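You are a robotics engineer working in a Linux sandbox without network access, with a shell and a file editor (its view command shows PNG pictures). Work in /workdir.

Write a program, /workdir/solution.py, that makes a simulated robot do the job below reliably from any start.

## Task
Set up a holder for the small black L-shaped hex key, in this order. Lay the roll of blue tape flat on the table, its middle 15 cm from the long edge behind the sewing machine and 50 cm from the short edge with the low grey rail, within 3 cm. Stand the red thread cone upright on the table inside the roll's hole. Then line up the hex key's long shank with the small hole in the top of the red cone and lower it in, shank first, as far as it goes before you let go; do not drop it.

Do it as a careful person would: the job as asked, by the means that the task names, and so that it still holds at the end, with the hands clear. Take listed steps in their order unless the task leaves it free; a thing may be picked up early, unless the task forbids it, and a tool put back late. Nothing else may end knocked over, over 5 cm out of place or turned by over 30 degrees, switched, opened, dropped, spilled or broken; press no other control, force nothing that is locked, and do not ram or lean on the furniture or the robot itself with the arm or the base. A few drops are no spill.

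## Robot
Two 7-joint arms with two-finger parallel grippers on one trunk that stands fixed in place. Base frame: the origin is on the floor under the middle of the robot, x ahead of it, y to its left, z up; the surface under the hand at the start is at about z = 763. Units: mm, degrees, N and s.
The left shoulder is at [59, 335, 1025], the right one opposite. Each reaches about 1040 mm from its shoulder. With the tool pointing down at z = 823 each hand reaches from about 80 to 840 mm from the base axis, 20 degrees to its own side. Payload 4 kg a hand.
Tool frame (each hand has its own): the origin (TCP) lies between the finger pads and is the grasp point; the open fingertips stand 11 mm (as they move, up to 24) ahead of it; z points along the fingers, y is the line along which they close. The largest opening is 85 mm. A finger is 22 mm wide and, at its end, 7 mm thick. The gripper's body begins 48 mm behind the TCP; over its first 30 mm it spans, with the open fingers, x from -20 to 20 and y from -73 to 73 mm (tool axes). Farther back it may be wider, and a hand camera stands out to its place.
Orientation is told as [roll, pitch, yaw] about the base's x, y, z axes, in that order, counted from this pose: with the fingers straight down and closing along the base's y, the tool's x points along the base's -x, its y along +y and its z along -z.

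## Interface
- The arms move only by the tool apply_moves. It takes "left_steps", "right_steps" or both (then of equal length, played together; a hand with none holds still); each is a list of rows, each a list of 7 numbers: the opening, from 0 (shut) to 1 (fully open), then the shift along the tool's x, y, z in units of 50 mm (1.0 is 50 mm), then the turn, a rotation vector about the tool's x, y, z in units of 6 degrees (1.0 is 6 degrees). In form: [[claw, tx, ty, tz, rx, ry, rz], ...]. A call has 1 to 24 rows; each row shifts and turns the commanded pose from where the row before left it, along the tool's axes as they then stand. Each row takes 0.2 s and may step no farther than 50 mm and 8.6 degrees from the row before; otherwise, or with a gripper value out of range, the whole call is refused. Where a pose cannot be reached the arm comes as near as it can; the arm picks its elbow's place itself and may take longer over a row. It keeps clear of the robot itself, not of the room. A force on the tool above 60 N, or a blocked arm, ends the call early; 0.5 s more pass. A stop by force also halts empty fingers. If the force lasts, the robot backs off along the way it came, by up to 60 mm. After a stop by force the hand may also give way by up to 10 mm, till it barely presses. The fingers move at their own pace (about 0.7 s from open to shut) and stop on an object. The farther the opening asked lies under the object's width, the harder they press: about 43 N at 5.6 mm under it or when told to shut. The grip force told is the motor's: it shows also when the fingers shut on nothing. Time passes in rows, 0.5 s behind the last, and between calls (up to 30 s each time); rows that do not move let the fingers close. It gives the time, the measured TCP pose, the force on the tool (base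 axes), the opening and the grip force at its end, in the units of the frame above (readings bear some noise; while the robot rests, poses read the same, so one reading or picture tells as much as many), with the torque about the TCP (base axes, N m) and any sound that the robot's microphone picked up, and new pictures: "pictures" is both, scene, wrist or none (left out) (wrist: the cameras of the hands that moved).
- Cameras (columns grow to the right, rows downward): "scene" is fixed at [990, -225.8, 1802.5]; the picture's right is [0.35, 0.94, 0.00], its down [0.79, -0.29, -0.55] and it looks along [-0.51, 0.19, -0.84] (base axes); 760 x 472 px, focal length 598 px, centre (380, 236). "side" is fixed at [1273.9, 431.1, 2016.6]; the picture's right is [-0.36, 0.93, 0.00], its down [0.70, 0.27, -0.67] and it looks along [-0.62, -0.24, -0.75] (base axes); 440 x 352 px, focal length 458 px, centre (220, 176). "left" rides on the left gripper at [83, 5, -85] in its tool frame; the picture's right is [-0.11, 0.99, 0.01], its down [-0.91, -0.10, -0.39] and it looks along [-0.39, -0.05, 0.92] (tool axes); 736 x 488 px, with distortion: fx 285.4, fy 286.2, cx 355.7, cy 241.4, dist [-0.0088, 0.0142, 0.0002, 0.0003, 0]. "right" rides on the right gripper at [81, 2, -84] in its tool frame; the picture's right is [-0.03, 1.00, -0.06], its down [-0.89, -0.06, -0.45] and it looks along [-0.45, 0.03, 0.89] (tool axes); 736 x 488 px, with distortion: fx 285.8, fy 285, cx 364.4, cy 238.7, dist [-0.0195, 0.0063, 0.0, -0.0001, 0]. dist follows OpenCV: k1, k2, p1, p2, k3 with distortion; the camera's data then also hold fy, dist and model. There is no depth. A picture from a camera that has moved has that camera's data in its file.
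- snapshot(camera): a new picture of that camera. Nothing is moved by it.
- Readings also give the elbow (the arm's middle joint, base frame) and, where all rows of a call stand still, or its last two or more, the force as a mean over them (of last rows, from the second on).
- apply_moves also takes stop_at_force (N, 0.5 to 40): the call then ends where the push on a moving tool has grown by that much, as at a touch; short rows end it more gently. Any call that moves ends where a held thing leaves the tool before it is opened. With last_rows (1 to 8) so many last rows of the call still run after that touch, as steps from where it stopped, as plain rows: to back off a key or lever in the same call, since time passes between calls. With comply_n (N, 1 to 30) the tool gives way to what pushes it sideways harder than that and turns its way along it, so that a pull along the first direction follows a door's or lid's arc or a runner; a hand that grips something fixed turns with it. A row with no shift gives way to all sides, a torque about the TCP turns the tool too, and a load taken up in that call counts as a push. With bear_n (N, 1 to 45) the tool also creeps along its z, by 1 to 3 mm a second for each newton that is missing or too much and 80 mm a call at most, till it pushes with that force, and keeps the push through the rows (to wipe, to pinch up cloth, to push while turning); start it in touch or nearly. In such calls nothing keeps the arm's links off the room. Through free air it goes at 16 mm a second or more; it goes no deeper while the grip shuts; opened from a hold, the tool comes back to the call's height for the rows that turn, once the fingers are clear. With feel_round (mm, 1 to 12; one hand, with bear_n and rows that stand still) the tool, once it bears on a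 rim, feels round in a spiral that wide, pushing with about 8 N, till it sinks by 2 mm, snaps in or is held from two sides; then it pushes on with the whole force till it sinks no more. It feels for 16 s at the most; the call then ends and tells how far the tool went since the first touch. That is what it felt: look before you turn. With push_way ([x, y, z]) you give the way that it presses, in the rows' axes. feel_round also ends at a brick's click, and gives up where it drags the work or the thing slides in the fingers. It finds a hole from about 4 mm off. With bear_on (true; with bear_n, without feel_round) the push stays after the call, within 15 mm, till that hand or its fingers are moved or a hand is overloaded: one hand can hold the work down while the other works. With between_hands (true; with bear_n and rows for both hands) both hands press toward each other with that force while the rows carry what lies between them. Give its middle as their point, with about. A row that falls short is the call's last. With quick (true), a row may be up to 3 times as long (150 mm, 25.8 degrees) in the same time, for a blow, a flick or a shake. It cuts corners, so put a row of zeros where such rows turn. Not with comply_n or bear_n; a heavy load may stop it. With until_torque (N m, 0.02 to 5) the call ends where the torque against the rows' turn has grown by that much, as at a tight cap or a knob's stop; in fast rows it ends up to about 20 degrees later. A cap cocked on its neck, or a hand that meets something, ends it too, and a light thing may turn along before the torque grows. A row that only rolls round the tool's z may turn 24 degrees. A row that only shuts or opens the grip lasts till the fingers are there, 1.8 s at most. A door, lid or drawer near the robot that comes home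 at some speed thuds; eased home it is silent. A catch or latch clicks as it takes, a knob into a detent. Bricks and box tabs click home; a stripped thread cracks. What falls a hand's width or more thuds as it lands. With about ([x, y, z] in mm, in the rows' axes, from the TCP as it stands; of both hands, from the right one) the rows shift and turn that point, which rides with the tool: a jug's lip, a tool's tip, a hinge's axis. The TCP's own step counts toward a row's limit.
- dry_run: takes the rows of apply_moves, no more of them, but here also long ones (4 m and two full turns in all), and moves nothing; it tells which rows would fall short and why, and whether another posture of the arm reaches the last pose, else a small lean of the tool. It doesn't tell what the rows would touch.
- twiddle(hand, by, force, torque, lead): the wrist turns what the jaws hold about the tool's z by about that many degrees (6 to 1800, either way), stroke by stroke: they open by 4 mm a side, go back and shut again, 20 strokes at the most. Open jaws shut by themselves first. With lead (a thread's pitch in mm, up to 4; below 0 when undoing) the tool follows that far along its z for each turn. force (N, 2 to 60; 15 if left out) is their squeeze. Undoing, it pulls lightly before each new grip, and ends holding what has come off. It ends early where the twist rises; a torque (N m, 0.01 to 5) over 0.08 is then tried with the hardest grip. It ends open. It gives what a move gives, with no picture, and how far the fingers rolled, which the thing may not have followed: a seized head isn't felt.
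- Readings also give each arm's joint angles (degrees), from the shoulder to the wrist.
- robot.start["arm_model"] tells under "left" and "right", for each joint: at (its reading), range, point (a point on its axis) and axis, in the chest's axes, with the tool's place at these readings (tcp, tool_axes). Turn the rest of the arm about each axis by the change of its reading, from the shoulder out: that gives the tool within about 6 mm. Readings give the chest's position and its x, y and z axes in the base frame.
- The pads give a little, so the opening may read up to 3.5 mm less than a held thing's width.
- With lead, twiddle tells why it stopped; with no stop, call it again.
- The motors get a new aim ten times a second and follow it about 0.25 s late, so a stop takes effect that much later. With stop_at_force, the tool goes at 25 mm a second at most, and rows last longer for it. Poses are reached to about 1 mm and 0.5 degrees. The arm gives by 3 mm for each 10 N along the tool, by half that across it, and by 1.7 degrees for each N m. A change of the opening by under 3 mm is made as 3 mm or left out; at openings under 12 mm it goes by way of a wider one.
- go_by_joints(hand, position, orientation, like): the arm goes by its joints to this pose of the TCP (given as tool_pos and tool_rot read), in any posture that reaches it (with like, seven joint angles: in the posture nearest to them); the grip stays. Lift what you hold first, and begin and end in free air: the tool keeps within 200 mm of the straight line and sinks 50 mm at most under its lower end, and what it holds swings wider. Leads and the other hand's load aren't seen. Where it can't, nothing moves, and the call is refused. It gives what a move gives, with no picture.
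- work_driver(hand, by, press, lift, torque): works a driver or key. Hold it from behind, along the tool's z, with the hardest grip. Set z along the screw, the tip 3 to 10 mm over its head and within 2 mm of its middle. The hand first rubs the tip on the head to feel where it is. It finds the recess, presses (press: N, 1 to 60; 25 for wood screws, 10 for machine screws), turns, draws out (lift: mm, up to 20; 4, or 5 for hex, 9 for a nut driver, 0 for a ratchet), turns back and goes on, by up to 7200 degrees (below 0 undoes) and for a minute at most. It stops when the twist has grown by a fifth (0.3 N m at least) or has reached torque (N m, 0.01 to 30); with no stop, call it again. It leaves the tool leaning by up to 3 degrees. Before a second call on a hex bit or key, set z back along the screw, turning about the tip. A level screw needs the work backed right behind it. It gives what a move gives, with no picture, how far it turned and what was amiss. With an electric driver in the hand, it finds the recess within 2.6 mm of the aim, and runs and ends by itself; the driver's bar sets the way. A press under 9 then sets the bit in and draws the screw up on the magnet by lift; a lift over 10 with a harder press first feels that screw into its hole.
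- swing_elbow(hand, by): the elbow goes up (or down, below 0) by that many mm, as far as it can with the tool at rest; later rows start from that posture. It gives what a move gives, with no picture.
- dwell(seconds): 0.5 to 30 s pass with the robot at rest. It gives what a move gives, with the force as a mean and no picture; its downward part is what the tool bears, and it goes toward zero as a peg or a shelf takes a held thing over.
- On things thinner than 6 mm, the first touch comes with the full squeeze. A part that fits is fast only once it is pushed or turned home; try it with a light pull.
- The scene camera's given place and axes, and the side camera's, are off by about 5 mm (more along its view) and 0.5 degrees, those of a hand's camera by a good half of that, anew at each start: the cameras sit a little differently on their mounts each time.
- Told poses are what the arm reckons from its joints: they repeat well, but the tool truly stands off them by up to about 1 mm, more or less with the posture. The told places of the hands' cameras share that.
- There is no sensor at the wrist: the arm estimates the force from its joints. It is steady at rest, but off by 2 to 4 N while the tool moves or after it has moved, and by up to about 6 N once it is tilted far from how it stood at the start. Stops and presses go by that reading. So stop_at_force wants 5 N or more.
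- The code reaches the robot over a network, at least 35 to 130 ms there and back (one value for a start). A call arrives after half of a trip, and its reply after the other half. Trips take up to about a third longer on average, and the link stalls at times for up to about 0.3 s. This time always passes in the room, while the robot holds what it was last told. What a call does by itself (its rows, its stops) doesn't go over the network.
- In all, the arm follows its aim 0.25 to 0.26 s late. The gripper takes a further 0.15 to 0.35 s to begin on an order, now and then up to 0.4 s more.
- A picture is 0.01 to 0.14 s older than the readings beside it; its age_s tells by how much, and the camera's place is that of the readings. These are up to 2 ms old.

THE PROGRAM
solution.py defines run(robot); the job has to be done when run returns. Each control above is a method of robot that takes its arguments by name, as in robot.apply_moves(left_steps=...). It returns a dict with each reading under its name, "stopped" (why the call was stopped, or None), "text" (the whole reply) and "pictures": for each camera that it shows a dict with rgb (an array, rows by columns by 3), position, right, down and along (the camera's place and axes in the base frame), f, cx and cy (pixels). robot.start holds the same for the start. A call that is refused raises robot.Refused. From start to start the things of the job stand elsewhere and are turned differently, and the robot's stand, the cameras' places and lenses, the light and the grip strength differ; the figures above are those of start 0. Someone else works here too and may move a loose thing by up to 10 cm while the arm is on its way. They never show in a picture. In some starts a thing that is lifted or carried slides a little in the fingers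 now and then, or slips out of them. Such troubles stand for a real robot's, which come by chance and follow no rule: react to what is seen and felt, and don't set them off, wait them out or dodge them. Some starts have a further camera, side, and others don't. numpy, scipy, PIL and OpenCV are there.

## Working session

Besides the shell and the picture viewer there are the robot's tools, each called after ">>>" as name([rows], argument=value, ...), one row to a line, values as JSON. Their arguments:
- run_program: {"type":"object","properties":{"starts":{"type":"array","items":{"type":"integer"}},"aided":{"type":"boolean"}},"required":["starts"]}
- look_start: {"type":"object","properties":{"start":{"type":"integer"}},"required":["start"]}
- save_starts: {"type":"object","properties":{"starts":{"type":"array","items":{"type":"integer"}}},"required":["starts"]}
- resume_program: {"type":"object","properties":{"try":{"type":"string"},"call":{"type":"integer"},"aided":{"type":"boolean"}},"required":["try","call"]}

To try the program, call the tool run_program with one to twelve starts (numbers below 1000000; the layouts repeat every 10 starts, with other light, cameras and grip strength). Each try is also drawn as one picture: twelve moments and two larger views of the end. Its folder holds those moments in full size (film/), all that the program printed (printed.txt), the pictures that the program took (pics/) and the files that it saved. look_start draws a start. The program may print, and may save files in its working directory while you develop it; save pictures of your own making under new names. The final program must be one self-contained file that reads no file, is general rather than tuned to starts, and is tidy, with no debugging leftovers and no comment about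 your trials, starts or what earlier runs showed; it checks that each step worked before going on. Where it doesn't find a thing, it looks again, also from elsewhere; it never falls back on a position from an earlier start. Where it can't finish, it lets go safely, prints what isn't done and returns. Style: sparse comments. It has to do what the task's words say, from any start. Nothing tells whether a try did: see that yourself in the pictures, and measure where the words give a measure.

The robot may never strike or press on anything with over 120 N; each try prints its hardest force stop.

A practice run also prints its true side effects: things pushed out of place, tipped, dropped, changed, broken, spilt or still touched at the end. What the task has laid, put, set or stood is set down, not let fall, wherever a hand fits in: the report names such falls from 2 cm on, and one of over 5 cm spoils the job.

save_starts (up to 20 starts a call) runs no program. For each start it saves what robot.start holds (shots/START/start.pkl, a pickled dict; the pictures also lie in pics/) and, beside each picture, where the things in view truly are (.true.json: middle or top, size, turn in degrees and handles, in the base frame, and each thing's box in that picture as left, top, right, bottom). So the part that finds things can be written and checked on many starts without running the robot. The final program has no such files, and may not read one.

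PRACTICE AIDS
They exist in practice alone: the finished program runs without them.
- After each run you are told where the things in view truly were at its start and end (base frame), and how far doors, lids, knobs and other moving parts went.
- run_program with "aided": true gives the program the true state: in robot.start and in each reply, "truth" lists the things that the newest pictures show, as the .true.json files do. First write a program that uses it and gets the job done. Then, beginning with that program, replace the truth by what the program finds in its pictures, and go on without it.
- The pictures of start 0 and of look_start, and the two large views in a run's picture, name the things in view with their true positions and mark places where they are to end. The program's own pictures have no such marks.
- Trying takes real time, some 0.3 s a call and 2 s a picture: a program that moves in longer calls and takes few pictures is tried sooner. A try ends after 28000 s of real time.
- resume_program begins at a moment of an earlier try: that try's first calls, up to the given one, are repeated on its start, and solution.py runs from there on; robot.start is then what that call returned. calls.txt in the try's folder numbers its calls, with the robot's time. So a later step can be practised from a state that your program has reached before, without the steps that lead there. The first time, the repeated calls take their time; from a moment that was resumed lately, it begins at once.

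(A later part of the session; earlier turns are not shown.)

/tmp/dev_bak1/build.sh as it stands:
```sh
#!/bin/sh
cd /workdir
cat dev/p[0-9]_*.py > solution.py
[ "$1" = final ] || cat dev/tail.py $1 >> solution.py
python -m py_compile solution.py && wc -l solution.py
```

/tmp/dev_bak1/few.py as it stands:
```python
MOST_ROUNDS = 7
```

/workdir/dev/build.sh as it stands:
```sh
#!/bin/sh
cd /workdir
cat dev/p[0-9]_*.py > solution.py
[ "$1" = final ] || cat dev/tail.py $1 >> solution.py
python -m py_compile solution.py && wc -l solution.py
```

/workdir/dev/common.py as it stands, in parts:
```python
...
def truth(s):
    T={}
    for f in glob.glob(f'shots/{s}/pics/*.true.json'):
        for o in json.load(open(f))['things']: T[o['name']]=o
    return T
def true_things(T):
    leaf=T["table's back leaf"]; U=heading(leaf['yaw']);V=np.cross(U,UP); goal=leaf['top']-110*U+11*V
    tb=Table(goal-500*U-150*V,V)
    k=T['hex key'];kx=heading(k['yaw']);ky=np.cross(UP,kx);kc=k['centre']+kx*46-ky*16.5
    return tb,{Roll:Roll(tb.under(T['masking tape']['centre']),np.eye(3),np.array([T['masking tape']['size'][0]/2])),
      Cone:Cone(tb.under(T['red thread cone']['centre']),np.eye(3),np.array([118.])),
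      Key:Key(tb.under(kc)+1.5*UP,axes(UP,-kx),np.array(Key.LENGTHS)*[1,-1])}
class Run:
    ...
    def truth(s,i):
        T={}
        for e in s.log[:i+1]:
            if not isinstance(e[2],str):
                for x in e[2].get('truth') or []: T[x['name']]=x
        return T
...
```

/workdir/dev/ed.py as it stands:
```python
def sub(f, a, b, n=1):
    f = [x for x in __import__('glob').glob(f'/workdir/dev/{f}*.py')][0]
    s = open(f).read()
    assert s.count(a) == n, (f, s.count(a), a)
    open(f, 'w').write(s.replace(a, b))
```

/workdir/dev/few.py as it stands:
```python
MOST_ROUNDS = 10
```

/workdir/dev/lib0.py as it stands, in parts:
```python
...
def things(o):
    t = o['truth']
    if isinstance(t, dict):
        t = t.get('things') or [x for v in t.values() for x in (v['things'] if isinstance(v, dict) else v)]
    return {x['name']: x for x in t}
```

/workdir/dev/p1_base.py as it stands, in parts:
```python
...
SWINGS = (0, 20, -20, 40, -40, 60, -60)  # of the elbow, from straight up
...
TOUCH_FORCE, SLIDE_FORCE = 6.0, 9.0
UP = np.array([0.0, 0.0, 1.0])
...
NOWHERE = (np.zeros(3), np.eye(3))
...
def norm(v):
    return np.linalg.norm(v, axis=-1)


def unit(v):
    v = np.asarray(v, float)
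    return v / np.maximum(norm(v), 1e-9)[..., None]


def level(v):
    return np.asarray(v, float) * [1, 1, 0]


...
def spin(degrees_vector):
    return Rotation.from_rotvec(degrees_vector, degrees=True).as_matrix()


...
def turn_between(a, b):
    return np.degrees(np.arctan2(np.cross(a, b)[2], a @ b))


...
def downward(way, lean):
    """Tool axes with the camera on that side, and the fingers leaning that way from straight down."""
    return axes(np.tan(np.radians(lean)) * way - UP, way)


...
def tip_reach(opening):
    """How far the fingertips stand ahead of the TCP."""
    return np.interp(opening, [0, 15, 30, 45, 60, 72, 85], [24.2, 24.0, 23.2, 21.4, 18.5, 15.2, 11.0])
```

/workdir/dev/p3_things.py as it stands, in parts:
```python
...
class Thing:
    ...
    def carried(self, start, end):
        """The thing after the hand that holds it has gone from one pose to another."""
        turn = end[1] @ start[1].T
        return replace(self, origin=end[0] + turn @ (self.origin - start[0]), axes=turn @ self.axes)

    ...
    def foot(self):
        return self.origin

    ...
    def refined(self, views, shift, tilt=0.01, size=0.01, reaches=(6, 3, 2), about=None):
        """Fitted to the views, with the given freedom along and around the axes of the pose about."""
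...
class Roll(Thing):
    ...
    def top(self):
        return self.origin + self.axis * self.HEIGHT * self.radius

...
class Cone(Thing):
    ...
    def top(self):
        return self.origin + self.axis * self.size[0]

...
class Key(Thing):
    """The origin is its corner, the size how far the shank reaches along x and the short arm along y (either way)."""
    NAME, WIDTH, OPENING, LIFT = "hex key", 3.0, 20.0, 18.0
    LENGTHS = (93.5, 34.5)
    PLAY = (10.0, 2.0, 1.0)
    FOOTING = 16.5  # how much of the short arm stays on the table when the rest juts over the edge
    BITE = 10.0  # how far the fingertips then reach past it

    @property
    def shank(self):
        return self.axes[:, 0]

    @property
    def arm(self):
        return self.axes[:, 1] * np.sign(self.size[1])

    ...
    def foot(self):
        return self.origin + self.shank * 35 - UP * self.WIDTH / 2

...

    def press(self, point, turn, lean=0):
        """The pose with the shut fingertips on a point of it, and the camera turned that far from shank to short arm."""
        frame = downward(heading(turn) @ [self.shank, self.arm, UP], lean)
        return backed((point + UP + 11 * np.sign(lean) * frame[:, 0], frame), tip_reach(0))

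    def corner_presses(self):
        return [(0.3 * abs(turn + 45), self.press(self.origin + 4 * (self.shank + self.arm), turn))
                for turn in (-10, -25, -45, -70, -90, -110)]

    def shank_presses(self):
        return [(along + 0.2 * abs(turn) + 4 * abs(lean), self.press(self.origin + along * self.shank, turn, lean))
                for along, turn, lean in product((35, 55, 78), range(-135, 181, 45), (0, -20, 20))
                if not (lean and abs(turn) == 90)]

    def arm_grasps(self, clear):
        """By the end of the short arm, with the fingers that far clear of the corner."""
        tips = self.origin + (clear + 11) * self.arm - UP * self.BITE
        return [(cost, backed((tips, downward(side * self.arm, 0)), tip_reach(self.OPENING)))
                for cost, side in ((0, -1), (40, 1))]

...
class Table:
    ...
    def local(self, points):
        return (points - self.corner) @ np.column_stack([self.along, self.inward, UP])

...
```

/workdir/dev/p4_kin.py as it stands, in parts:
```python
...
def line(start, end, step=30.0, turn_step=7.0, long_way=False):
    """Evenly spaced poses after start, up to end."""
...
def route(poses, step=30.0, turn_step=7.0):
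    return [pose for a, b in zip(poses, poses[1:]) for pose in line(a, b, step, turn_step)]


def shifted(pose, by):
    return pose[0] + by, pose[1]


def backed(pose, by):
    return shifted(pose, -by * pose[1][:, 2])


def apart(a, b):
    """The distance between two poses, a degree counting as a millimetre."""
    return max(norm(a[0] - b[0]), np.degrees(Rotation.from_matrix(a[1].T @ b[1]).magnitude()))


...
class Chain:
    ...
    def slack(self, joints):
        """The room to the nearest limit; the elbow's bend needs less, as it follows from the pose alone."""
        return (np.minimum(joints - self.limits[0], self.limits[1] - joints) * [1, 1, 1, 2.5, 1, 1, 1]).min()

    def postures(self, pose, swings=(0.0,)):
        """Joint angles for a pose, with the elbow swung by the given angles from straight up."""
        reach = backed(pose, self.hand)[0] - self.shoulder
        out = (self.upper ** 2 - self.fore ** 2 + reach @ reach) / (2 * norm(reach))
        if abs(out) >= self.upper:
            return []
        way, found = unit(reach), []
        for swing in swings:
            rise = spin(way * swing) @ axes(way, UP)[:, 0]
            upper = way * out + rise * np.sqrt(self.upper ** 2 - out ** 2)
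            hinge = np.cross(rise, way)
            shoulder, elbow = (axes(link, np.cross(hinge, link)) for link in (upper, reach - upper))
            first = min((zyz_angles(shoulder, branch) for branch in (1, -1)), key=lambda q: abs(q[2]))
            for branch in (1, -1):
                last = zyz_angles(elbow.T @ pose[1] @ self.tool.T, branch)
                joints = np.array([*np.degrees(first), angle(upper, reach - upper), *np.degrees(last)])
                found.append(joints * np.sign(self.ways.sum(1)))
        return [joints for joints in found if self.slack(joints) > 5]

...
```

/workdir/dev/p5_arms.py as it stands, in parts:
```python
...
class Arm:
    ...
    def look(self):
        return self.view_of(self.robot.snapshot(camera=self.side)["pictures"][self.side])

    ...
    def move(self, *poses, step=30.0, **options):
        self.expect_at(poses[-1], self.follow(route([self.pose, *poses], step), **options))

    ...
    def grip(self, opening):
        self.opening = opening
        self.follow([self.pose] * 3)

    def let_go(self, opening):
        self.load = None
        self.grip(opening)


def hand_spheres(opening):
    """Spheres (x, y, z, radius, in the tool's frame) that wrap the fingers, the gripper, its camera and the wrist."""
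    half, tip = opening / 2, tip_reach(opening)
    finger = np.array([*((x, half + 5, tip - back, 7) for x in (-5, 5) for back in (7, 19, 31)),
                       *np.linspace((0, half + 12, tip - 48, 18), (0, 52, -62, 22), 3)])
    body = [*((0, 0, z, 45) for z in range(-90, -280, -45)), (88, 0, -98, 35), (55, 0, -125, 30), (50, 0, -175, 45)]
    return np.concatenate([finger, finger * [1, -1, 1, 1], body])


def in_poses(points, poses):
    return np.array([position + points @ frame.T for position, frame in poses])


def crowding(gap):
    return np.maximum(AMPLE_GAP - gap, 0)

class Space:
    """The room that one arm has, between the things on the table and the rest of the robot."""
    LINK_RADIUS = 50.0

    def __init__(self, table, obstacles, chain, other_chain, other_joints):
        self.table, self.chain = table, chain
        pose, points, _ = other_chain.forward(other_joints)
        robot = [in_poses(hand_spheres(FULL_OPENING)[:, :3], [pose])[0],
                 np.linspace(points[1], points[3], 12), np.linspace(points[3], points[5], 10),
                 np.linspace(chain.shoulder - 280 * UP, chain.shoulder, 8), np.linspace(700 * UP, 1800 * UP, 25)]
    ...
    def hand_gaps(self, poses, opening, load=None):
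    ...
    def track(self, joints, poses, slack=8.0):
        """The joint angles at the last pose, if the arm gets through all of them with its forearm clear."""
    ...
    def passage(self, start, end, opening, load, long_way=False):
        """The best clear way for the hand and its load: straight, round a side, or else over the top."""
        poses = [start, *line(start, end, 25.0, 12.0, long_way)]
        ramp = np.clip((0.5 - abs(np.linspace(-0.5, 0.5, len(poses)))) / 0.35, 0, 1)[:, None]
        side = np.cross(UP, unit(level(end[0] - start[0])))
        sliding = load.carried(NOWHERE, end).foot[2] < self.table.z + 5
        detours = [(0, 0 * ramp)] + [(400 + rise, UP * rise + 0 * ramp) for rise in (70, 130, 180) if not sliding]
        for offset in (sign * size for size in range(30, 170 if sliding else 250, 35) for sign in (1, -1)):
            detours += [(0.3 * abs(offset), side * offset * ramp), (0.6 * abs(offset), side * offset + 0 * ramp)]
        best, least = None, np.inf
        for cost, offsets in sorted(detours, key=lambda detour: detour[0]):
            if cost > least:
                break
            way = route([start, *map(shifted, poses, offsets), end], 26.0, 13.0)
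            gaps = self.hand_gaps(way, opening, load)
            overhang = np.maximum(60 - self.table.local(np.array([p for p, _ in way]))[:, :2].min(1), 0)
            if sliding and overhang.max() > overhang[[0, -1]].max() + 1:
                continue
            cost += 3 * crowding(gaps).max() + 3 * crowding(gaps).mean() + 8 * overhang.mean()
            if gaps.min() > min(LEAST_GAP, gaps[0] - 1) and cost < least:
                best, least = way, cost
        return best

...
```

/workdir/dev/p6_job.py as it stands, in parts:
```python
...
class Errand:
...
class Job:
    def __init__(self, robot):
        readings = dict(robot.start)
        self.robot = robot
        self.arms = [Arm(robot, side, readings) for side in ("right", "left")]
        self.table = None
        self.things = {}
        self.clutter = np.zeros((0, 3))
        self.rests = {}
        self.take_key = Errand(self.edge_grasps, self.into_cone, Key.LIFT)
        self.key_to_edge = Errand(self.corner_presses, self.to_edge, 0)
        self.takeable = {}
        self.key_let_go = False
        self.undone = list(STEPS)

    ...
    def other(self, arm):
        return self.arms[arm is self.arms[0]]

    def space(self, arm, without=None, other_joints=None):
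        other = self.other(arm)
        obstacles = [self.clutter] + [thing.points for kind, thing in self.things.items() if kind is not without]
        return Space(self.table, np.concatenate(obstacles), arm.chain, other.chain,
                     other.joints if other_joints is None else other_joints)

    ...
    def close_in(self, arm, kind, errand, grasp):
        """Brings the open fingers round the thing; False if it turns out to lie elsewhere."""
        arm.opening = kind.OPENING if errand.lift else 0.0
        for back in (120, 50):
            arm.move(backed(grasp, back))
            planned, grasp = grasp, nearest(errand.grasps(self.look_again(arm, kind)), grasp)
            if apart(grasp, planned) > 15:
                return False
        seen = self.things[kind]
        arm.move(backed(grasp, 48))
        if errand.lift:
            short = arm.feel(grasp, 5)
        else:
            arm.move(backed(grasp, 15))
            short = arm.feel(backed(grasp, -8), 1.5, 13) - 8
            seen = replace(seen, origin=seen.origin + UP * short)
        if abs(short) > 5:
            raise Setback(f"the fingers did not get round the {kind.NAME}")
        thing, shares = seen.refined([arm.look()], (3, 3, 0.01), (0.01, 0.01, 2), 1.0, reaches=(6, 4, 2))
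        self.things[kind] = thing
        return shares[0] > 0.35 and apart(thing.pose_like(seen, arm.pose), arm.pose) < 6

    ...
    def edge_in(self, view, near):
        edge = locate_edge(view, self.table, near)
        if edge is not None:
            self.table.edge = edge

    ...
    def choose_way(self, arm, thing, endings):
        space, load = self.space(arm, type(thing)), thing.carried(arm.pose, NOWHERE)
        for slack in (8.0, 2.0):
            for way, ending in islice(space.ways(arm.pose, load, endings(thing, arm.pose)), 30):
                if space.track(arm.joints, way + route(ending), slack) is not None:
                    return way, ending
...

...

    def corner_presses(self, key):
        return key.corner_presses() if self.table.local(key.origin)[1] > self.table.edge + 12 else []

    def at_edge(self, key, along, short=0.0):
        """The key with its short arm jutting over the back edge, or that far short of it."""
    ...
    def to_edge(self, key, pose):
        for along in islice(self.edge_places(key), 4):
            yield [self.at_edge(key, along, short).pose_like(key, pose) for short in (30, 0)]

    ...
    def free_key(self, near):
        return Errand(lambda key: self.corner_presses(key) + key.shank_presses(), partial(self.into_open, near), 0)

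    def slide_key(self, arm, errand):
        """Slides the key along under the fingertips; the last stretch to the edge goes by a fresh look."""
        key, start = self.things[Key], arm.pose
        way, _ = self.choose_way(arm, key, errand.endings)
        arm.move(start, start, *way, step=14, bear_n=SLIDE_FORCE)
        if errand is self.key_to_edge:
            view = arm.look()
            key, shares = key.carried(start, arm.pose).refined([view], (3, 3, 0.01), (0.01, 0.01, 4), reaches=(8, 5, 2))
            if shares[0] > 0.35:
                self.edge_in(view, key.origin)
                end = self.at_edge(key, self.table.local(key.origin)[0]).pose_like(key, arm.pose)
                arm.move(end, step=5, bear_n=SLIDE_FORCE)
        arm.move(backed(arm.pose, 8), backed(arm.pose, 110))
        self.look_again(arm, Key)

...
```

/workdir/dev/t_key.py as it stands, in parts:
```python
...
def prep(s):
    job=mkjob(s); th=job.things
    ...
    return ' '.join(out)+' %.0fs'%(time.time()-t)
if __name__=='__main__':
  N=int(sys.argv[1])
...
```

```bash
cd /workdir; mkdir -p dev/v2; cp dev/p[0-9]_*.py dev/v2/; cat > /tmp/e.py <<'EOF'
exec(open('/workdir/dev/ed.py').read())
s=open('/workdir/dev/p3_things.py').read()
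a=s[s.index('    def press(self, point, turn, lean=0):'):s.index('    def arm_grasps(self, clear):')]
sub('p3', a, '''    def straddle(self, point, way, lean=0):
        """The pose with the fingertips on the table, to either side of a point of it."""
        frame = downward(way, lean)
        return backed((point - UP * self.WIDTH / 2 + 11 * np.sign(lean) * frame[:, 0], frame), tip_reach(self.OPENING))

    def middle_straddles(self):
        return [(0, self.straddle(self.origin + self.BALANCE * self.shank, side * self.shank)) for side in (1, -1)]

    def all_straddles(self):
        places = ((0, self.BALANCE, self.shank), (30, 18, self.shank), (40, 55, self.shank), (90, 75, self.shank),
                  (100, 22, self.arm))
        return [(cost + 8 * abs(lean), self.straddle(self.origin + along * way, side * way, lean))
                for (cost, along, way), side, lean in product(places, (1, -1), (0, 15, -15))]

''')
sub('p3', '''    FOOTING = 16.5 ''', '''    BALANCE = 34.0  # where along the shank its weight lies
    LOOSE = 5.5  # the opening in which it is slid along, unsqueezed
    FOOTING = 16.5 ''')
sub('p3', 'self.origin + self.shank * 35 - UP', 'self.origin + self.shank * self.BALANCE - UP')

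sub('p5', '''    def let_go(self, opening):
''', '''    def slide(self, *poses):
        """Sweeps the key between the fingertips over the table."""
        self.grip(Key.LOOSE)
        self.move(self.pose, self.pose, *poses, step=14, bear_n=SLIDE_FORCE)
        self.grip(Key.OPENING)

    def let_go(self, opening):
''')
sub('p5', '''class Space:
''', '''def carrying_ways(start, end, long_way):
    """Costs and waypoints of ways that go straight, round a side or over the top."""
    poses = [start, *line(start, end, 25.0, 12.0, long_way)]
    ramp = np.clip((0.5 - abs(np.linspace(-0.5, 0.5, len(poses)))) / 0.35, 0, 1)[:, None]
    side = np.cross(UP, unit(level(end[0] - start[0])))
    detours = [(0, 0 * ramp)] + [(400 + rise, UP * rise + 0 * ramp) for rise in (70, 130, 180)]
    for size, sign in product(range(30, 250, 35), (1, -1)):
        detours += [(0.3 * size, sign * size * side * ramp), (0.6 * size, sign * size * side + 0 * ramp)]
    return [(cost, map(shifted, poses, offsets)) for cost, offsets in detours]


def sliding_ways(start, end, long_way):
    """Costs and waypoints of ways that turn on the spot and go only broadside, as a loosely held rod needs."""
    across, whole_turn = start[1][:, 1], turn_between(start[1][:, 1], end[1][:, 1])
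    whole_turn -= long_way * 360 * np.sign(whole_turn)
    middle, side = (start[0] + end[0]) / 2, np.cross(UP, unit(level(end[0] - start[0])))
    bends = [(20 + 0.3 * size, [point + sign * size * way]) for size, sign, (point, way)
             in product((35, 70, 105, 140), (1, -1), ((middle, side), (start[0], across)))]
    for cost, bend in [(0, []), *bends]:
        points = [start[0], *bend, end[0]]
        bearings = [turn_between(across, leg) for leg in np.diff(points, axis=0)]
        for turning_point in range(len(points)):
            turns = [0, *(bearing + 180 * round(((k >= turning_point) * whole_turn - bearing) / 180)
                          for k, bearing in enumerate(bearings)), whole_turn]
            yield cost + 0.15 * abs(np.diff(turns)).sum(), [
                (point, spin(UP * turn) @ start[1])
                for point, a, b in zip(points, turns, turns[1:]) for turn in (a, (a + b) / 2, b)]


class Space:
''')
s=open('/workdir/dev/p5_arms.py').read()
a=s[s.index('        """The best clear way for the hand and its load'):s.index('            if sliding and overhang.max()')]
sub('p5', a, '''        """The best clear way for the hand and its load."""
        sliding = load.carried(NOWHERE, end).foot[2] < self.table.z + 5
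        options = (sliding_ways if sliding else carrying_ways)(start, end, long_way)
        best, least = None, np.inf
        for cost, waypoints in sorted(options, key=lambda option: option[0]):
            if cost > least:
                break
            way = route([start, *waypoints, end], 26.0, 13.0)
            gaps = self.hand_gaps(way, opening, load)
            overhang = np.maximum(60 - self.table.local(in_poses(load.foot, way))[:, :2].min(1), 0)
''')

sub('p6', 'Errand(self.corner_presses, self.to_edge, 0)', 'Errand(Key.middle_straddles, self.to_edge, 0)')
sub('p6', 'arm.opening = kind.OPENING if errand.lift else 0.0', 'arm.opening = kind.OPENING')
sub('p6', '''        thing, shares = seen.refined([arm.look()], (3, 3, 0.01), (0.01, 0.01, 2), 1.0, reaches=(6, 4, 2))
        self.things[kind] = thing
''', '''        thing, shares = seen.refined([arm.look()], (3, 3, 0.01), (0.01, 0.01, 2), 1.0, reaches=(6, 4, 2))
        self.things[kind] = thing
''')
sub('p6', '''    def corner_presses(self, key):
        return key.corner_presses() if self.table.local(key.origin)[1] > self.table.edge + 12 else []

''', '')
sub('p6', 'Errand(lambda key: self.corner_presses(key) + key.shank_presses(), partial(self.into_open, near), 0)', 'Errand(Key.all_straddles, partial(self.into_open, near), 0)')
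s=open('/workdir/dev/p6_job.py').read()
a=s[s.index('        """Slides the key along under the fingertips'):s.index('        arm.move(backed(arm.pose, 8), backed(arm.pose, 110))')]
sub('p6', a, '''        """Slides the key along; the last stretch to the edge goes by a fresh look."""
        key, start = self.things[Key], arm.pose
        arm.slide(*self.choose_way(arm, key, errand.endings)[0])
        if errand is self.key_to_edge:
            view, pose = arm.look(), arm.pose
            key, shares = key.carried(start, pose).refined([view], (8, 2, 0.01), (0.01, 0.01, 4), 0.01, (14, 8, 4, 2), pose)
            if shares[0] > 0.3 and abs((key.foot - pose[0]) @ pose[1][:, 1]) < 6:
                self.edge_in(view, (view.place + pose[0]) / 2)
                short = self.table.local(pose[0])[1] - self.table.edge - Key.FOOTING + Key.LOOSE - Key.WIDTH
                arm.slide(shifted(pose, -short * self.table.inward))
''')
EOF
python /tmp/e.py; dev/build.sh dev/few.py; nproc; (for s in 0 1 2 3 4 5 6 7 8 9; do python dev/t_key.py 2 $s > /tmp/k$s.txt 2>&1 & [ $((s%4)) = 3 ] && wait; done; wait); cat /tmp/k[0-9].txt
```

```text
1716 solution.py
2
0 (417,249,-152) edge:r len267 gap29 (420,17,0) take:r 1s
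0 (417,249,28) aside:r len250 gap22 (276,110,0) edge:r len172 gap15 (420,17,-0) take:r 11s
1 (274,-3,-79) edge:r len212 gap261 (280,16,0) take:r 1s
1 (274,-3,101) edge:r len49 gap311 (280,16,0) take:r 2s
2 (335,87,-167) edge:r len85 gap27 (400,17,0) take:r 11s
2 (335,87,13) edge:r len81 gap11 (400,17,-0) take:r 6s
3 (247,119,121) edge:r len72 gap268 (240,16,0) take:r 1s
3 (247,119,-59) edge:r len44 gap280 (240,16,0) take:r 2s
4 (357,249,-40) aside:r len171 gap8 (364,110,0) aside:r len100 gap28 (364,210,0) edge:r len212 gap28 (480,17,0) take:r 26s
4 (357,249,140) aside:r len171 gap8 (296,110,-0) aside:r len100 gap28 (296,210,0) aside:r len100 gap28 (296,110,0) aside:r len100 gap28 26s
5 (188,17,-86) edge:r len122 gap287 (320,16,-0) take:r 5s
5 (188,17,94) edge:r len182 gap36 (320,16,-0) take:r 4s
6 (315,210,-147) edge:r len200 gap24 (460,16,0) take:r 23s
6 (315,210,33) edge:r len208 gap21 (380,16,0) take:l 13s
7 (285,86,-112) edge:r len71 gap240 (340,17,-0) take:r 5s
7 (285,86,68) edge:r len104 gap21 (340,17,-0) take:r 5s
8 (280,120,149) edge:r len80 gap27 (400,16,0) take:r 7s
8 (280,120,-31) edge:r len137 gap8 (400,16,0) take:r 4s
9 (208,49,-63) edge:r len176 gap65 (400,16,0) take:r 8s
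9 (208,49,117) edge:r len244 gap8 (400,16,0) take:r 11s
```

```bash
cd /workdir; cat > /tmp/a.py <<'EOF'
import sys
sys.argv=['x']
src=open('dev/t_key.py').read(); exec(src[:src.index("if __name__")])
print([truth(s)['hex key']['tilt'] for s in range(40)])
for s in range(10):
    tb,th=true_things(truth(s)); print(s,'robot',tb.local(np.zeros(3))[:2].round(),'R',tb.local(np.array([59,-335,0.]))[:2].round(),'L',tb.local(np.array([59,335,0.]))[:2].round(), [tb.local(true_things(truth(s+10*k))[1][Key].foot)[:2].round() for k in range(4)])
job=prep(4); tb=job.table
for arm in job.arms:
    sp=job.space(arm,Key,job.rests[job.other(arm)][1])
    print(arm.side,'   '+''.join('%4d'%u for u in range(100,800,30)))
    for V in (-15,16,46,80,110,150,200):
        row=''
        for U in range(100,800,30):
            best=-9
            for w in (tb.along,-tb.along,tb.inward,-tb.inward):
                p=backed((tb.point(U,V),downward(w,0)),24)
                for q in arm.chain.postures(p,SWINGS):
                    best=max(best,arm.chain.slack(q) if sp.track(q,[p]) is not None else 0)
            row+='%4d'%best
        print('V%4d'%V,'  ',row)
EOF
python /tmp/a.py
```

```text
[0, 0, 0, 0, 0, 0, 0, 0, 0, 0, 0, 0, 0, 0, 0, 0, 0, 0, 0, 0, 0, 0, 0, 0, 0, 0, 0, 0, 0, 0, 0, 0, 0, 0, 0, 0, 0, 0, 0, 0]
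0 robot [ 564. -257.] R [ 226. -228.] L [ 893. -170.] [array([447., 265.]), array([447., 265.]), array([447., 265.]), array([447., 265.])]
1 robot [  61. -357.] R [-134.  -79.] L [ 340. -553.] [array([268.,  30.]), array([268.,  30.]), array([268.,  30.]), array([268.,  30.])]
2 robot [ 484. -221.] R [ 150. -156.] L [ 820. -168.] [array([369.,  94.]), array([369.,  94.]), array([369.,  94.]), array([369.,  94.])]
3 robot [ 485. -487.] R [ 148. -439.] L [ 817. -416.] [array([264.,  89.]), array([264.,  89.]), array([264.,  89.]), array([264.,  89.])]
4 robot [ 563. -216.] R [ 232. -140.] L [ 901. -175.] [array([331., 271.]), array([331., 271.]), array([331., 271.]), array([331., 271.])]
5 robot [ 479. -294.] R [ 146. -229.] L [ 815. -241.] [array([186.,  51.]), array([186.,  51.]), array([186.,  51.]), array([186.,  51.])]
6 robot [ 532. -219.] R [ 200. -148.] L [ 869. -171.] [array([344., 229.]), array([344., 229.]), array([344., 229.]), array([344., 229.])]
7 robot [ 474. -265.] R [ 138. -212.] L [ 808. -201.] [array([298., 117.]), array([298., 117.]), array([298., 117.]), array([298., 117.])]
8 robot [ 503. -245.] R [ 170. -175.] L [ 839. -198.] [array([309., 103.]), array([309., 103.]), array([309., 103.]), array([309., 103.])]
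9 robot [ 550. -266.] R [ 212. -224.] L [ 882. -189.] [array([193.,  79.]), array([193.,  79.]), array([193.,  79.]), array([193.,  79.])]
right     100 130 160 190 220 250 280 310 340 370 400 430 460 490 520 550 580 610 640 670 700 730 760 790
V -15      -9  -9  -9  -9  -9  -9  -9  -9  -9  -9  -9  -9   9  21  33  45  58  71  85  81  78  74   0   0
V  16      -9  -9  -9  -9  -9  -9  -9  -9  -9  -9  -9   5  16  27  39  51  63  77  84  80   0   0   0   0
V  46      -9  -9  -9  -9  -9  -9  -9  -9  -9  -9   5  14  24  35  46  58  70  83  82  79   0   0   0   0
V  80      10  -9  -9  -9  -9  -9  -9  -9  -9   9  17  25  34  44  55  66  78  83  80   0   0   0   0   0
V 110      22  16  11   8   6   6   8  11  15  21  28  35  44  54  64  75  84  82  78   0   0   0   0   0
V 150      38  32  28  26  24  24  25  28  32  37  43  50  58  67  77  84  82  79  76  73   0   0   0   0
V 200      59  54  50  48  47  46  48  50  53  58  63  70  77  85  82  80  77  75  72  69  65   0   0   0
left     100 130 160 190 220 250 280 310 340 370 400 430 460 490 520 550 580 610 640 670 700 730 760 790
V -15      -9  -9  -9  -9  42  49  55  60  64  69  72  76  80  83  79  66  53  41  29  18   8  -9  -9  -9
V  16      -9  -9  -9  -9   0   0   0   0  63  67  71  75  78  82  85  72  60  48  37  27  17   8  -9  -9
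V  46      -9  -9  -9  -9   0   0   0   0   0  66  70  73  77  80  83  80  68  56  46  36  26  18  10  -9
V  80      -9  -9  -9  -9  -9   0   0   0   0   0  68  71  75  78  81  84  77  66  56  47  38  30  23  18
V 110      -9  -9  -9  -9  -9   0   0   0   0   0  65  69  73  76  79  82  84  76  66  57  49  42  35  30
V 150      -9  -9  -9  -9  -9  -9   0   0   0   0  62  66  69  73  76  78  81  83  81  72  65  58  52  47
V 200      -9  -9  -9  -9  -9  -9   0   0   0  53  58  62  65  68  71  74  76  79  81  83  85  79  74  69
```

```bash
cd /workdir; cat > /tmp/e.py <<'EOF'
exec(open('/workdir/dev/ed.py').read())
sub('p4', '''    def postures(self, pose, swings=(0.0,)):
''', '''    def spans(self, poses):
        """Whether a way stays clear of the elbow's limits, or at least as clear as its ends."""
        reach = norm(in_poses(-self.hand * UP, poses) - self.shoulder)
        cosine = (reach ** 2 - self.upper ** 2 - self.fore ** 2) / (2 * self.upper * self.fore)
        bend = np.degrees(np.arccos(np.clip(cosine, -1, 1)))
        room = np.minimum(bend - self.limits[0, 3], self.limits[1, 3] - bend)
        return room.min() > min(4.0, room[[0, -1]].min() - 0.3)

    def postures(self, pose, swings=(0.0,)):
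''')
f='''def in_poses(points, poses):
    return np.array([position + points @ frame.T for position, frame in poses])


'''
sub('p5', f, '')
sub('p4', 'def apart(a, b):', f+'def apart(a, b):')
sub('p5', '''            gaps = self.hand_gaps(way, opening, load)
            overhang = np.maximum(60 - self.table.local(in_poses(load.foot, way))[:, :2].min(1), 0)
            if sliding and overhang.max() > overhang[[0, -1]].max() + 1:
                continue
''', '''            overhang = np.maximum(60 - self.table.local(in_poses(load.foot, way))[:, :2].min(1), 0)
            if not self.chain.spans(way) or sliding and overhang.max() > overhang[[0, -1]].max() + 1:
                continue
            gaps = self.hand_gaps(way, opening, load)
''')
sub('p5', '(0, 52, -62, 22), 3)', '(0, 44 + half / 5, -62, 22), 3)')
sub('p6', 'for short in (30, 0)]', 'for short in (25, 0)]')
EOF
python /tmp/e.py; dev/build.sh dev/few.py; export OMP_NUM_THREADS=1; (python dev/t_key.py 2 0 1 2 3 4 > /tmp/k0.txt 2>&1 & python dev/t_key.py 2 5 6 7 8 9 > /tmp/k1.txt 2>&1; wait); cat /tmp/k[01].txt
```

```text
1724 solution.py
0 (417,249,-152) edge:r len271 gap29 (420,17,0) take:r 1s
0 (417,249,28) edge:r len359 gap9 (400,17,0) take:r 6s
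1 (274,-3,-79) edge:r len211 gap267 (280,16,0) take:r 0s
1 (274,-3,101) edge:r len148 gap253 (280,16,0) take:r 1s
2 (335,87,-167) edge:r len88 gap30 (400,17,0) take:r 9s
2 (335,87,13) edge:r len84 gap14 (400,17,-0) take:r 6s
3 (247,119,121) edge:r len75 gap268 (240,16,0) take:r 1s
3 (247,119,-59) edge:r len49 gap280 (240,16,0) take:r 1s
4 (357,249,-40) edge:r len379 gap10 (480,17,0) take:r 14s
4 (357,249,140) aside:r len171 gap14 (296,110,-0) aside:r len100 gap28 (296,210,0) aside:r len100 gap28 (296,110,0) aside:r len100 gap28 23s
5 (188,17,-86) edge:r len123 gap287 (320,16,-0) take:r 2s
5 (188,17,94) edge:r len219 gap39 (320,16,-0) take:r 2s
6 (315,210,-147) edge:r len205 gap25 (460,16,0) take:r 16s
6 (315,210,33) edge:r len212 gap24 (380,16,0) take:l 12s
7 (285,86,-112) edge:r len76 gap240 (340,17,-0) take:r 2s
7 (285,86,68) edge:r len107 gap24 (340,17,-0) take:r 2s
8 (280,120,149) edge:r len84 gap30 (400,16,0) take:r 7s
8 (280,120,-31) edge:r len139 gap13 (400,16,0) take:r 4s
9 (208,49,-63) edge:r len177 gap68 (400,16,0) take:r 7s
9 (208,49,117) edge:r len244 gap12 (400,16,0) take:r 10s
```

>>> run_program(starts=[11,16,4,25], aided=true)

```text
start 11: the program ran to its end; ended at 249 s after 153 calls; force stops 0; side effects: none; picture: runs/021_start11/film.png
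truly, at the start (base frame, mm): masking tape middle [706.0, -33.0, 765.0], turned -5.0 degrees; table's back leaf top [739.0, 37.0, 752.0], turned 45.0 degrees; red thread cone middle [803.0, 217.0, 811.0], turned 128.0 degrees; hex key middle [413.0, -147.0, 753.0], turned 124.0 degrees
truly, at the end (base frame, mm): masking tape middle [670.0, -43.0, 765.0], turned -3.0 degrees; table's back leaf top [739.0, 37.0, 752.0], turned 45.0 degrees; red thread cone middle [670.0, -38.0, 811.0], turned 131.0 degrees; hex key middle [657.0, -18.0, 826.0], turned -47.0 degrees; blue thread cone middle [957.0, 207.0, 811.0], turned 86.0 degrees; brown patch middle [746.0, -358.0, 856.0], its own corners [[749.0, -446.0, 856.0], [832.0, -338.0, 856.0], [743.0, -269.0, 856.0], [660.0, -377.0, 856.0]], 100% lying open; brown patch middle [746.0, -359.0, 854.0], its own corners [[750.0, -445.0, 853.0], [834.0, -347.0, 854.0], [751.0, -271.0, 854.0], [659.0, -370.0, 854.0]], 100% lying open; brown patch middle [747.0, -360.0, 855.0], its own corners [[739.0, -448.0, 855.0], [834.0, -360.0, 855.0], [756.0, -272.0, 855.0], [660.0, -368.0, 855.0]], 100% lying open; tied bundle of patches middle [744.0, -357.0, 837.0], turned 46.0 degrees; brown patch middle [597.0, -480.0, 768.0], its own corners [[553.0, -556.0, 768.0], [680.0, -509.0, 768.0], [641.0, -403.0, 768.0], [513.0, -451.0, 768.0]], 100% lying open; brown patch middle [597.0, -482.0, 767.0], its own corners [[557.0, -560.0, 767.0], [681.0, -507.0, 767.0], [629.0, -401.0, 767.0], [512.0, -457.0, 767.0]], 100% lying open; tied bundle of patches middle [748.0, -357.0, 805.0], turned 48.0 degrees; tied bundle of patches middle [599.0, -483.0, 759.0], turned 17.0 degrees
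truly, parts that move: foot lifter lever turns from 0 (shut) to 80 (open) degrees: 80 at the start, 80 to 80 on the way, 80 at the end
The holder is set up, with the key in it.

start 16: the program ran to its end; ended at 815 s after 426 calls; force stops 1, the hardest at 60 N; side effects: none; picture: runs/021_start16/film.png
truly, at the start (base frame, mm): masking tape middle [338.0, 21.0, 766.0], turned -111.0 degrees; table's back leaf top [360.0, 65.0, 755.0], turned 88.0 degrees; red thread cone middle [452.0, 156.0, 814.0], turned -100.0 degrees; hex key middle [461.0, -204.0, 756.0], turned -125.0 degrees; blue thread cone middle [394.0, 324.0, 814.0], turned 128.0 degrees; brown patch middle [636.0, -217.0, 856.0], its own corners [[699.0, -279.0, 856.0], [685.0, -144.0, 856.0], [573.0, -155.0, 856.0], [587.0, -290.0, 856.0]], 100% lying open; brown patch middle [638.0, -218.0, 854.0], its own corners [[699.0, -278.0, 854.0], [693.0, -149.0, 854.0], [581.0, -151.0, 854.0], [582.0, -286.0, 854.0]], 100% lying open; brown patch middle [639.0, -218.0, 855.0], its own corners [[693.0, -288.0, 855.0], [702.0, -158.0, 855.0], [585.0, -148.0, 855.0], [581.0, -283.0, 855.0]], 100% lying open; tied bundle of patches middle [634.0, -218.0, 836.0], turned 89.0 degrees; tied bundle of patches middle [637.0, -215.0, 804.0], turned 91.0 degrees; tied bundle of patches middle [636.0, -214.0, 772.0], turned 91.0 degrees; gold bobbin middle [838.0, 207.0, 1019.0], turned 88.0 degrees; winder latch middle [837.0, 231.0, 1016.0], turned to 0.0 degrees (shut 0.0, open 22.0); brown thread cone middle [584.0, 489.0, 841.0], turned 88.0 degrees; foot pressure knob middle [819.0, 9.0, 1026.0], turned to 0.0 degrees (shut -180.0, open 180.0); foot lifter lever middle [761.0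, 21.0, 870.0], turned to 80.0 degrees (shut 0.0, open 80.0)
truly, at the end (base frame, mm): masking tape middle [363.0, -47.0, 766.0], turned -112.0 degrees; table's back leaf top [360.0, 65.0, 755.0], turned 88.0 degrees; red thread cone middle [362.0, -48.0, 814.0], turned -100.0 degrees; hex key middle [386.0, -53.0, 829.0], turned 167.0 degrees; blue thread cone middle [394.0, 324.0, 814.0], turned 128.0 degrees; brown patch middle [636.0, -217.0, 856.0], its own corners [[699.0, -279.0, 856.0], [685.0, -144.0, 856.0], [573.0, -155.0, 856.0], [587.0, -290.0, 856.0]], 100% lying open; brown patch middle [638.0, -218.0, 854.0], its own corners [[699.0, -278.0, 854.0], [693.0, -149.0, 854.0], [581.0, -151.0, 854.0], [582.0, -286.0, 854.0]], 100% lying open; brown patch middle [639.0, -218.0, 855.0], its own corners [[693.0, -288.0, 855.0], [702.0, -158.0, 855.0], [585.0, -148.0, 855.0], [581.0, -283.0, 855.0]], 100% lying open; brown thread cone middle [584.0, 489.0, 841.0], turned 88.0 degrees; tied bundle of patches middle [634.0, -218.0, 836.0], turned 89.0 degrees; brown patch middle [612.0, -408.0, 772.0], its own corners [[633.0, -494.0, 772.0], [693.0, -372.0, 772.0], [591.0, -322.0, 772.0], [532.0, -444.0, 772.0]], 100% lying open; brown patch middle [614.0, -409.0, 770.0], its own corners [[639.0, -494.0, 770.0], [692.0, -370.0, 770.0], [582.0, -329.0, 770.0], [535.0, -450.0, 770.0]], 100% lying open; tied bundle of patches middle [637.0, -215.0, 804.0], turned 91.0 degrees; tied bundle of patches middle [616.0, -409.0, 762.0], turned 61.0 degrees
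truly, parts that move: winder latch turns from 0 (shut) to 22 (open) degrees: 0 at the start, 0 to 0 on the way, 0 at the end; foot pressure knob turns from -180 (shut) to 180 (open) degrees: 0 at the start, 0 to 0 on the way, 0 at the end; foot lifter lever turns from 0 (shut) to 80 (open) degrees: 80 at the start, 80 to 80 on the way, 80 at the end; presser foot slides from 0 (shut) to 12 (open) mm: 12 at the start, 12 to 12 on the way, 12 at the end; bobbin slide plate slides from 0 (shut) to 50 (open) mm: 0 at the start, 0 to 0 on the way, 0 at the end
Setback: the right hand did not get where it was sent: stopped in row 15 (right hand): the force on the tool passed its limit at 60 N (the readings are from after the stop); the commanded pose is now the measured one
Setback: there is no way to move the hex key
Setback: the key does not come to lie at the table's edge
Setback: the right hand did not get where it was sent: stopped in row 10 (right hand): the held thing left the tool; the commanded pose is now the measured one
Setback: there is no way to move the hex key
Setback: the key does not come to lie at the table's edge
The holder is set up, with the key in it.

start 4: the program ran to its end; ended at 473 s after 266 calls; force stops 0; side effects: none; picture: runs/021_start4/film.png
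truly, at the start (base frame, mm): masking tape middle [293.0, -53.0, 770.0], turned -156.0 degrees; table's back leaf top [357.0, 28.0, 758.0], turned 87.0 degrees; red thread cone middle [294.0, 283.0, 817.0], turned -136.0 degrees; hex key middle [468.0, -277.0, 760.0], turned 127.0 degrees; brown patch middle [629.0, -258.0, 863.0], its own corners [[690.0, -321.0, 863.0], [679.0, -186.0, 863.0], [567.0, -195.0, 863.0], [578.0, -331.0, 863.0]], 100% lying open; brown patch middle [630.0, -259.0, 860.0], its own corners [[691.0, -321.0, 860.0], [686.0, -191.0, 860.0], [574.0, -191.0, 860.0], [573.0, -327.0, 860.0]], 100% lying open; brown patch middle [631.0, -259.0, 861.0], its own corners [[684.0, -330.0, 861.0], [696.0, -201.0, 861.0], [578.0, -189.0, 861.0], [572.0, -324.0, 861.0]], 100% lying open; tied bundle of patches middle [627.0, -259.0, 844.0], turned 89.0 degrees; blue thread cone middle [407.0, 281.0, 817.0], turned 90.0 degrees; tied bundle of patches middle [630.0, -257.0, 812.0], turned 90.0 degrees; foot pressure knob middle [815.0, -36.0, 1030.0], turned to 0.0 degrees (shut -180.0, open 180.0); foot lifter lever middle [758.0, -23.0, 873.0], turned to 80.0 degrees (shut 0.0, open 80.0); tied bundle of patches middle [628.0, -256.0, 777.0], turned 90.0 degrees; brown thread cone middle [588.0, 448.0, 844.0], turned 87.0 degrees
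truly, at the end (base frame, mm): masking tape middle [360.0, -82.0, 770.0], turned -155.0 degrees; table's back leaf top [357.0, 28.0, 758.0], turned 87.0 degrees; red thread cone middle [361.0, -82.0, 817.0], turned -136.0 degrees; hex key middle [341.0, -82.0, 832.0], turned -1.0 degrees; blue thread cone middle [407.0, 281.0, 817.0], turned 90.0 degrees; brown patch middle [629.0, -258.0, 863.0], its own corners [[690.0, -321.0, 863.0], [679.0, -186.0, 863.0], [567.0, -195.0, 863.0], [578.0, -331.0, 863.0]], 100% lying open; brown patch middle [630.0, -259.0, 860.0], its own corners [[691.0, -321.0, 860.0], [686.0, -191.0, 860.0], [574.0, -191.0, 860.0], [573.0, -327.0, 860.0]], 100% lying open; brown patch middle [631.0, -259.0, 861.0], its own corners [[684.0, -330.0, 861.0], [696.0, -201.0, 861.0], [578.0, -189.0, 861.0], [572.0, -324.0, 861.0]], 100% lying open; tied bundle of patches middle [627.0, -259.0, 844.0], turned 89.0 degrees; brown thread cone middle [588.0, 448.0, 844.0], turned 87.0 degrees; tied bundle of patches middle [630.0, -257.0, 812.0], turned 90.0 degrees; brown patch middle [601.0, -449.0, 775.0], its own corners [[620.0, -535.0, 775.0], [682.0, -414.0, 775.0], [582.0, -363.0, 775.0], [520.0, -484.0, 775.0]], 100% lying open; brown patch middle [603.0, -451.0, 773.0], its own corners [[626.0, -536.0, 773.0], [682.0, -412.0, 773.0], [572.0, -369.0, 773.0], [523.0, -489.0, 773.0]], 100% lying open
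truly, parts that move: foot pressure knob turns from -180 (shut) to 180 (open) degrees: 0 at the start, 0 to 0 on the way, 0 at the end; foot lifter lever turns from 0 (shut) to 80 (open) degrees: 80 at the start, 80 to 80 on the way, 80 at the end; bobbin winder spindle turns from 0 (shut) to 360 (open) degrees: 0 at the start, 0 to 0 on the way, 0 at the end; winder latch turns from 0 (shut) to 22 (open) degrees: 0 at the start, 0 to 0 on the way, 0 at the end; handwheel turns from 0 (shut) to 360 (open) degrees: -0 at the start, -0 to -0 on the way, -0 at the end
Setback: there is no way to move the hex key
Setback: the cone is no longer where it was
Setback: the hex key is nowhere to be seen
Setback: the hex key is nowhere to be seen
Setback: the hex key is nowhere to be seen
Setback: the hex key is nowhere to be seen
Setback: the hex key is nowhere to be seen
Setback: the hex key is nowhere to be seen
Not done: lowering the key into the cone

start 25: the program ran to its end; ended at 200 s after 120 calls; force stops 0; side effects: none; picture: runs/021_start25/film.png
truly, at the start (base frame, mm): masking tape middle [418.0, 43.0, 773.0], turned 156.0 degrees; table's back leaf top [435.0, 123.0, 761.0], turned 89.0 degrees; red thread cone middle [565.0, 276.0, 820.0], turned -168.0 degrees; hex key middle [350.0, -317.0, 762.0], turned 175.0 degrees; blue thread cone middle [476.0, 382.0, 820.0], turned 107.0 degrees; brown patch middle [715.0, -155.0, 863.0], its own corners [[779.0, -215.0, 863.0], [763.0, -81.0, 863.0], [652.0, -94.0, 863.0], [667.0, -228.0, 863.0]], 100% lying open
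truly, at the end (base frame, mm): masking tape middle [439.0, 15.0, 773.0], turned 155.0 degrees; table's back leaf top [435.0, 123.0, 761.0], turned 89.0 degrees; red thread cone middle [439.0, 15.0, 820.0], turned -168.0 degrees; hex key middle [414.0, 16.0, 836.0], turned -1.0 degrees; blue thread cone middle [476.0, 382.0, 820.0], turned 107.0 degrees; brown patch middle [715.0, -155.0, 863.0], its own corners [[779.0, -215.0, 863.0], [763.0, -81.0, 863.0], [652.0, -94.0, 863.0], [667.0, -228.0, 863.0]], 100% lying open; brown patch middle [717.0, -155.0, 860.0], its own corners [[779.0, -215.0, 860.0], [771.0, -86.0, 860.0], [659.0, -89.0, 860.0], [662.0, -224.0, 860.0]], 100% lying open; brown patch middle [718.0, -155.0, 862.0], its own corners [[774.0, -224.0, 862.0], [781.0, -95.0, 862.0], [663.0, -86.0, 862.0], [661.0, -222.0, 862.0]], 100% lying open; brown thread cone middle [653.0, 550.0, 847.0], turned 89.0 degrees; tied bundle of patches middle [713.0, -155.0, 843.0], turned 90.0 degrees; brown patch middle [696.0, -346.0, 779.0], its own corners [[717.0, -431.0, 779.0], [776.0, -309.0, 779.0], [674.0, -260.0, 779.0], [615.0, -383.0, 779.0]], 100% lying open; brown patch middle [696.0, -347.0, 778.0], its own corners [[722.0, -431.0, 778.0], [774.0, -306.0, 778.0], [663.0, -267.0, 778.0], [618.0, -388.0, 778.0]], 100% lying open; tied bundle of patches middle [716.0, -153.0, 811.0], turned 92.0 degrees
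truly, parts that move: foot lifter lever turns from 0 (shut) to 80 (open) degrees: 80 at the start, 80 to 80 on the way, 80 at the end; winder latch turns from 0 (shut) to 22 (open) degrees: 0 at the start, 0 to 0 on the way, 0 at the end; foot pressure knob turns from -180 (shut) to 180 (open) degrees: 0 at the start, 0 to 0 on the way, 0 at the end
The holder is set up, with the key in it.
```

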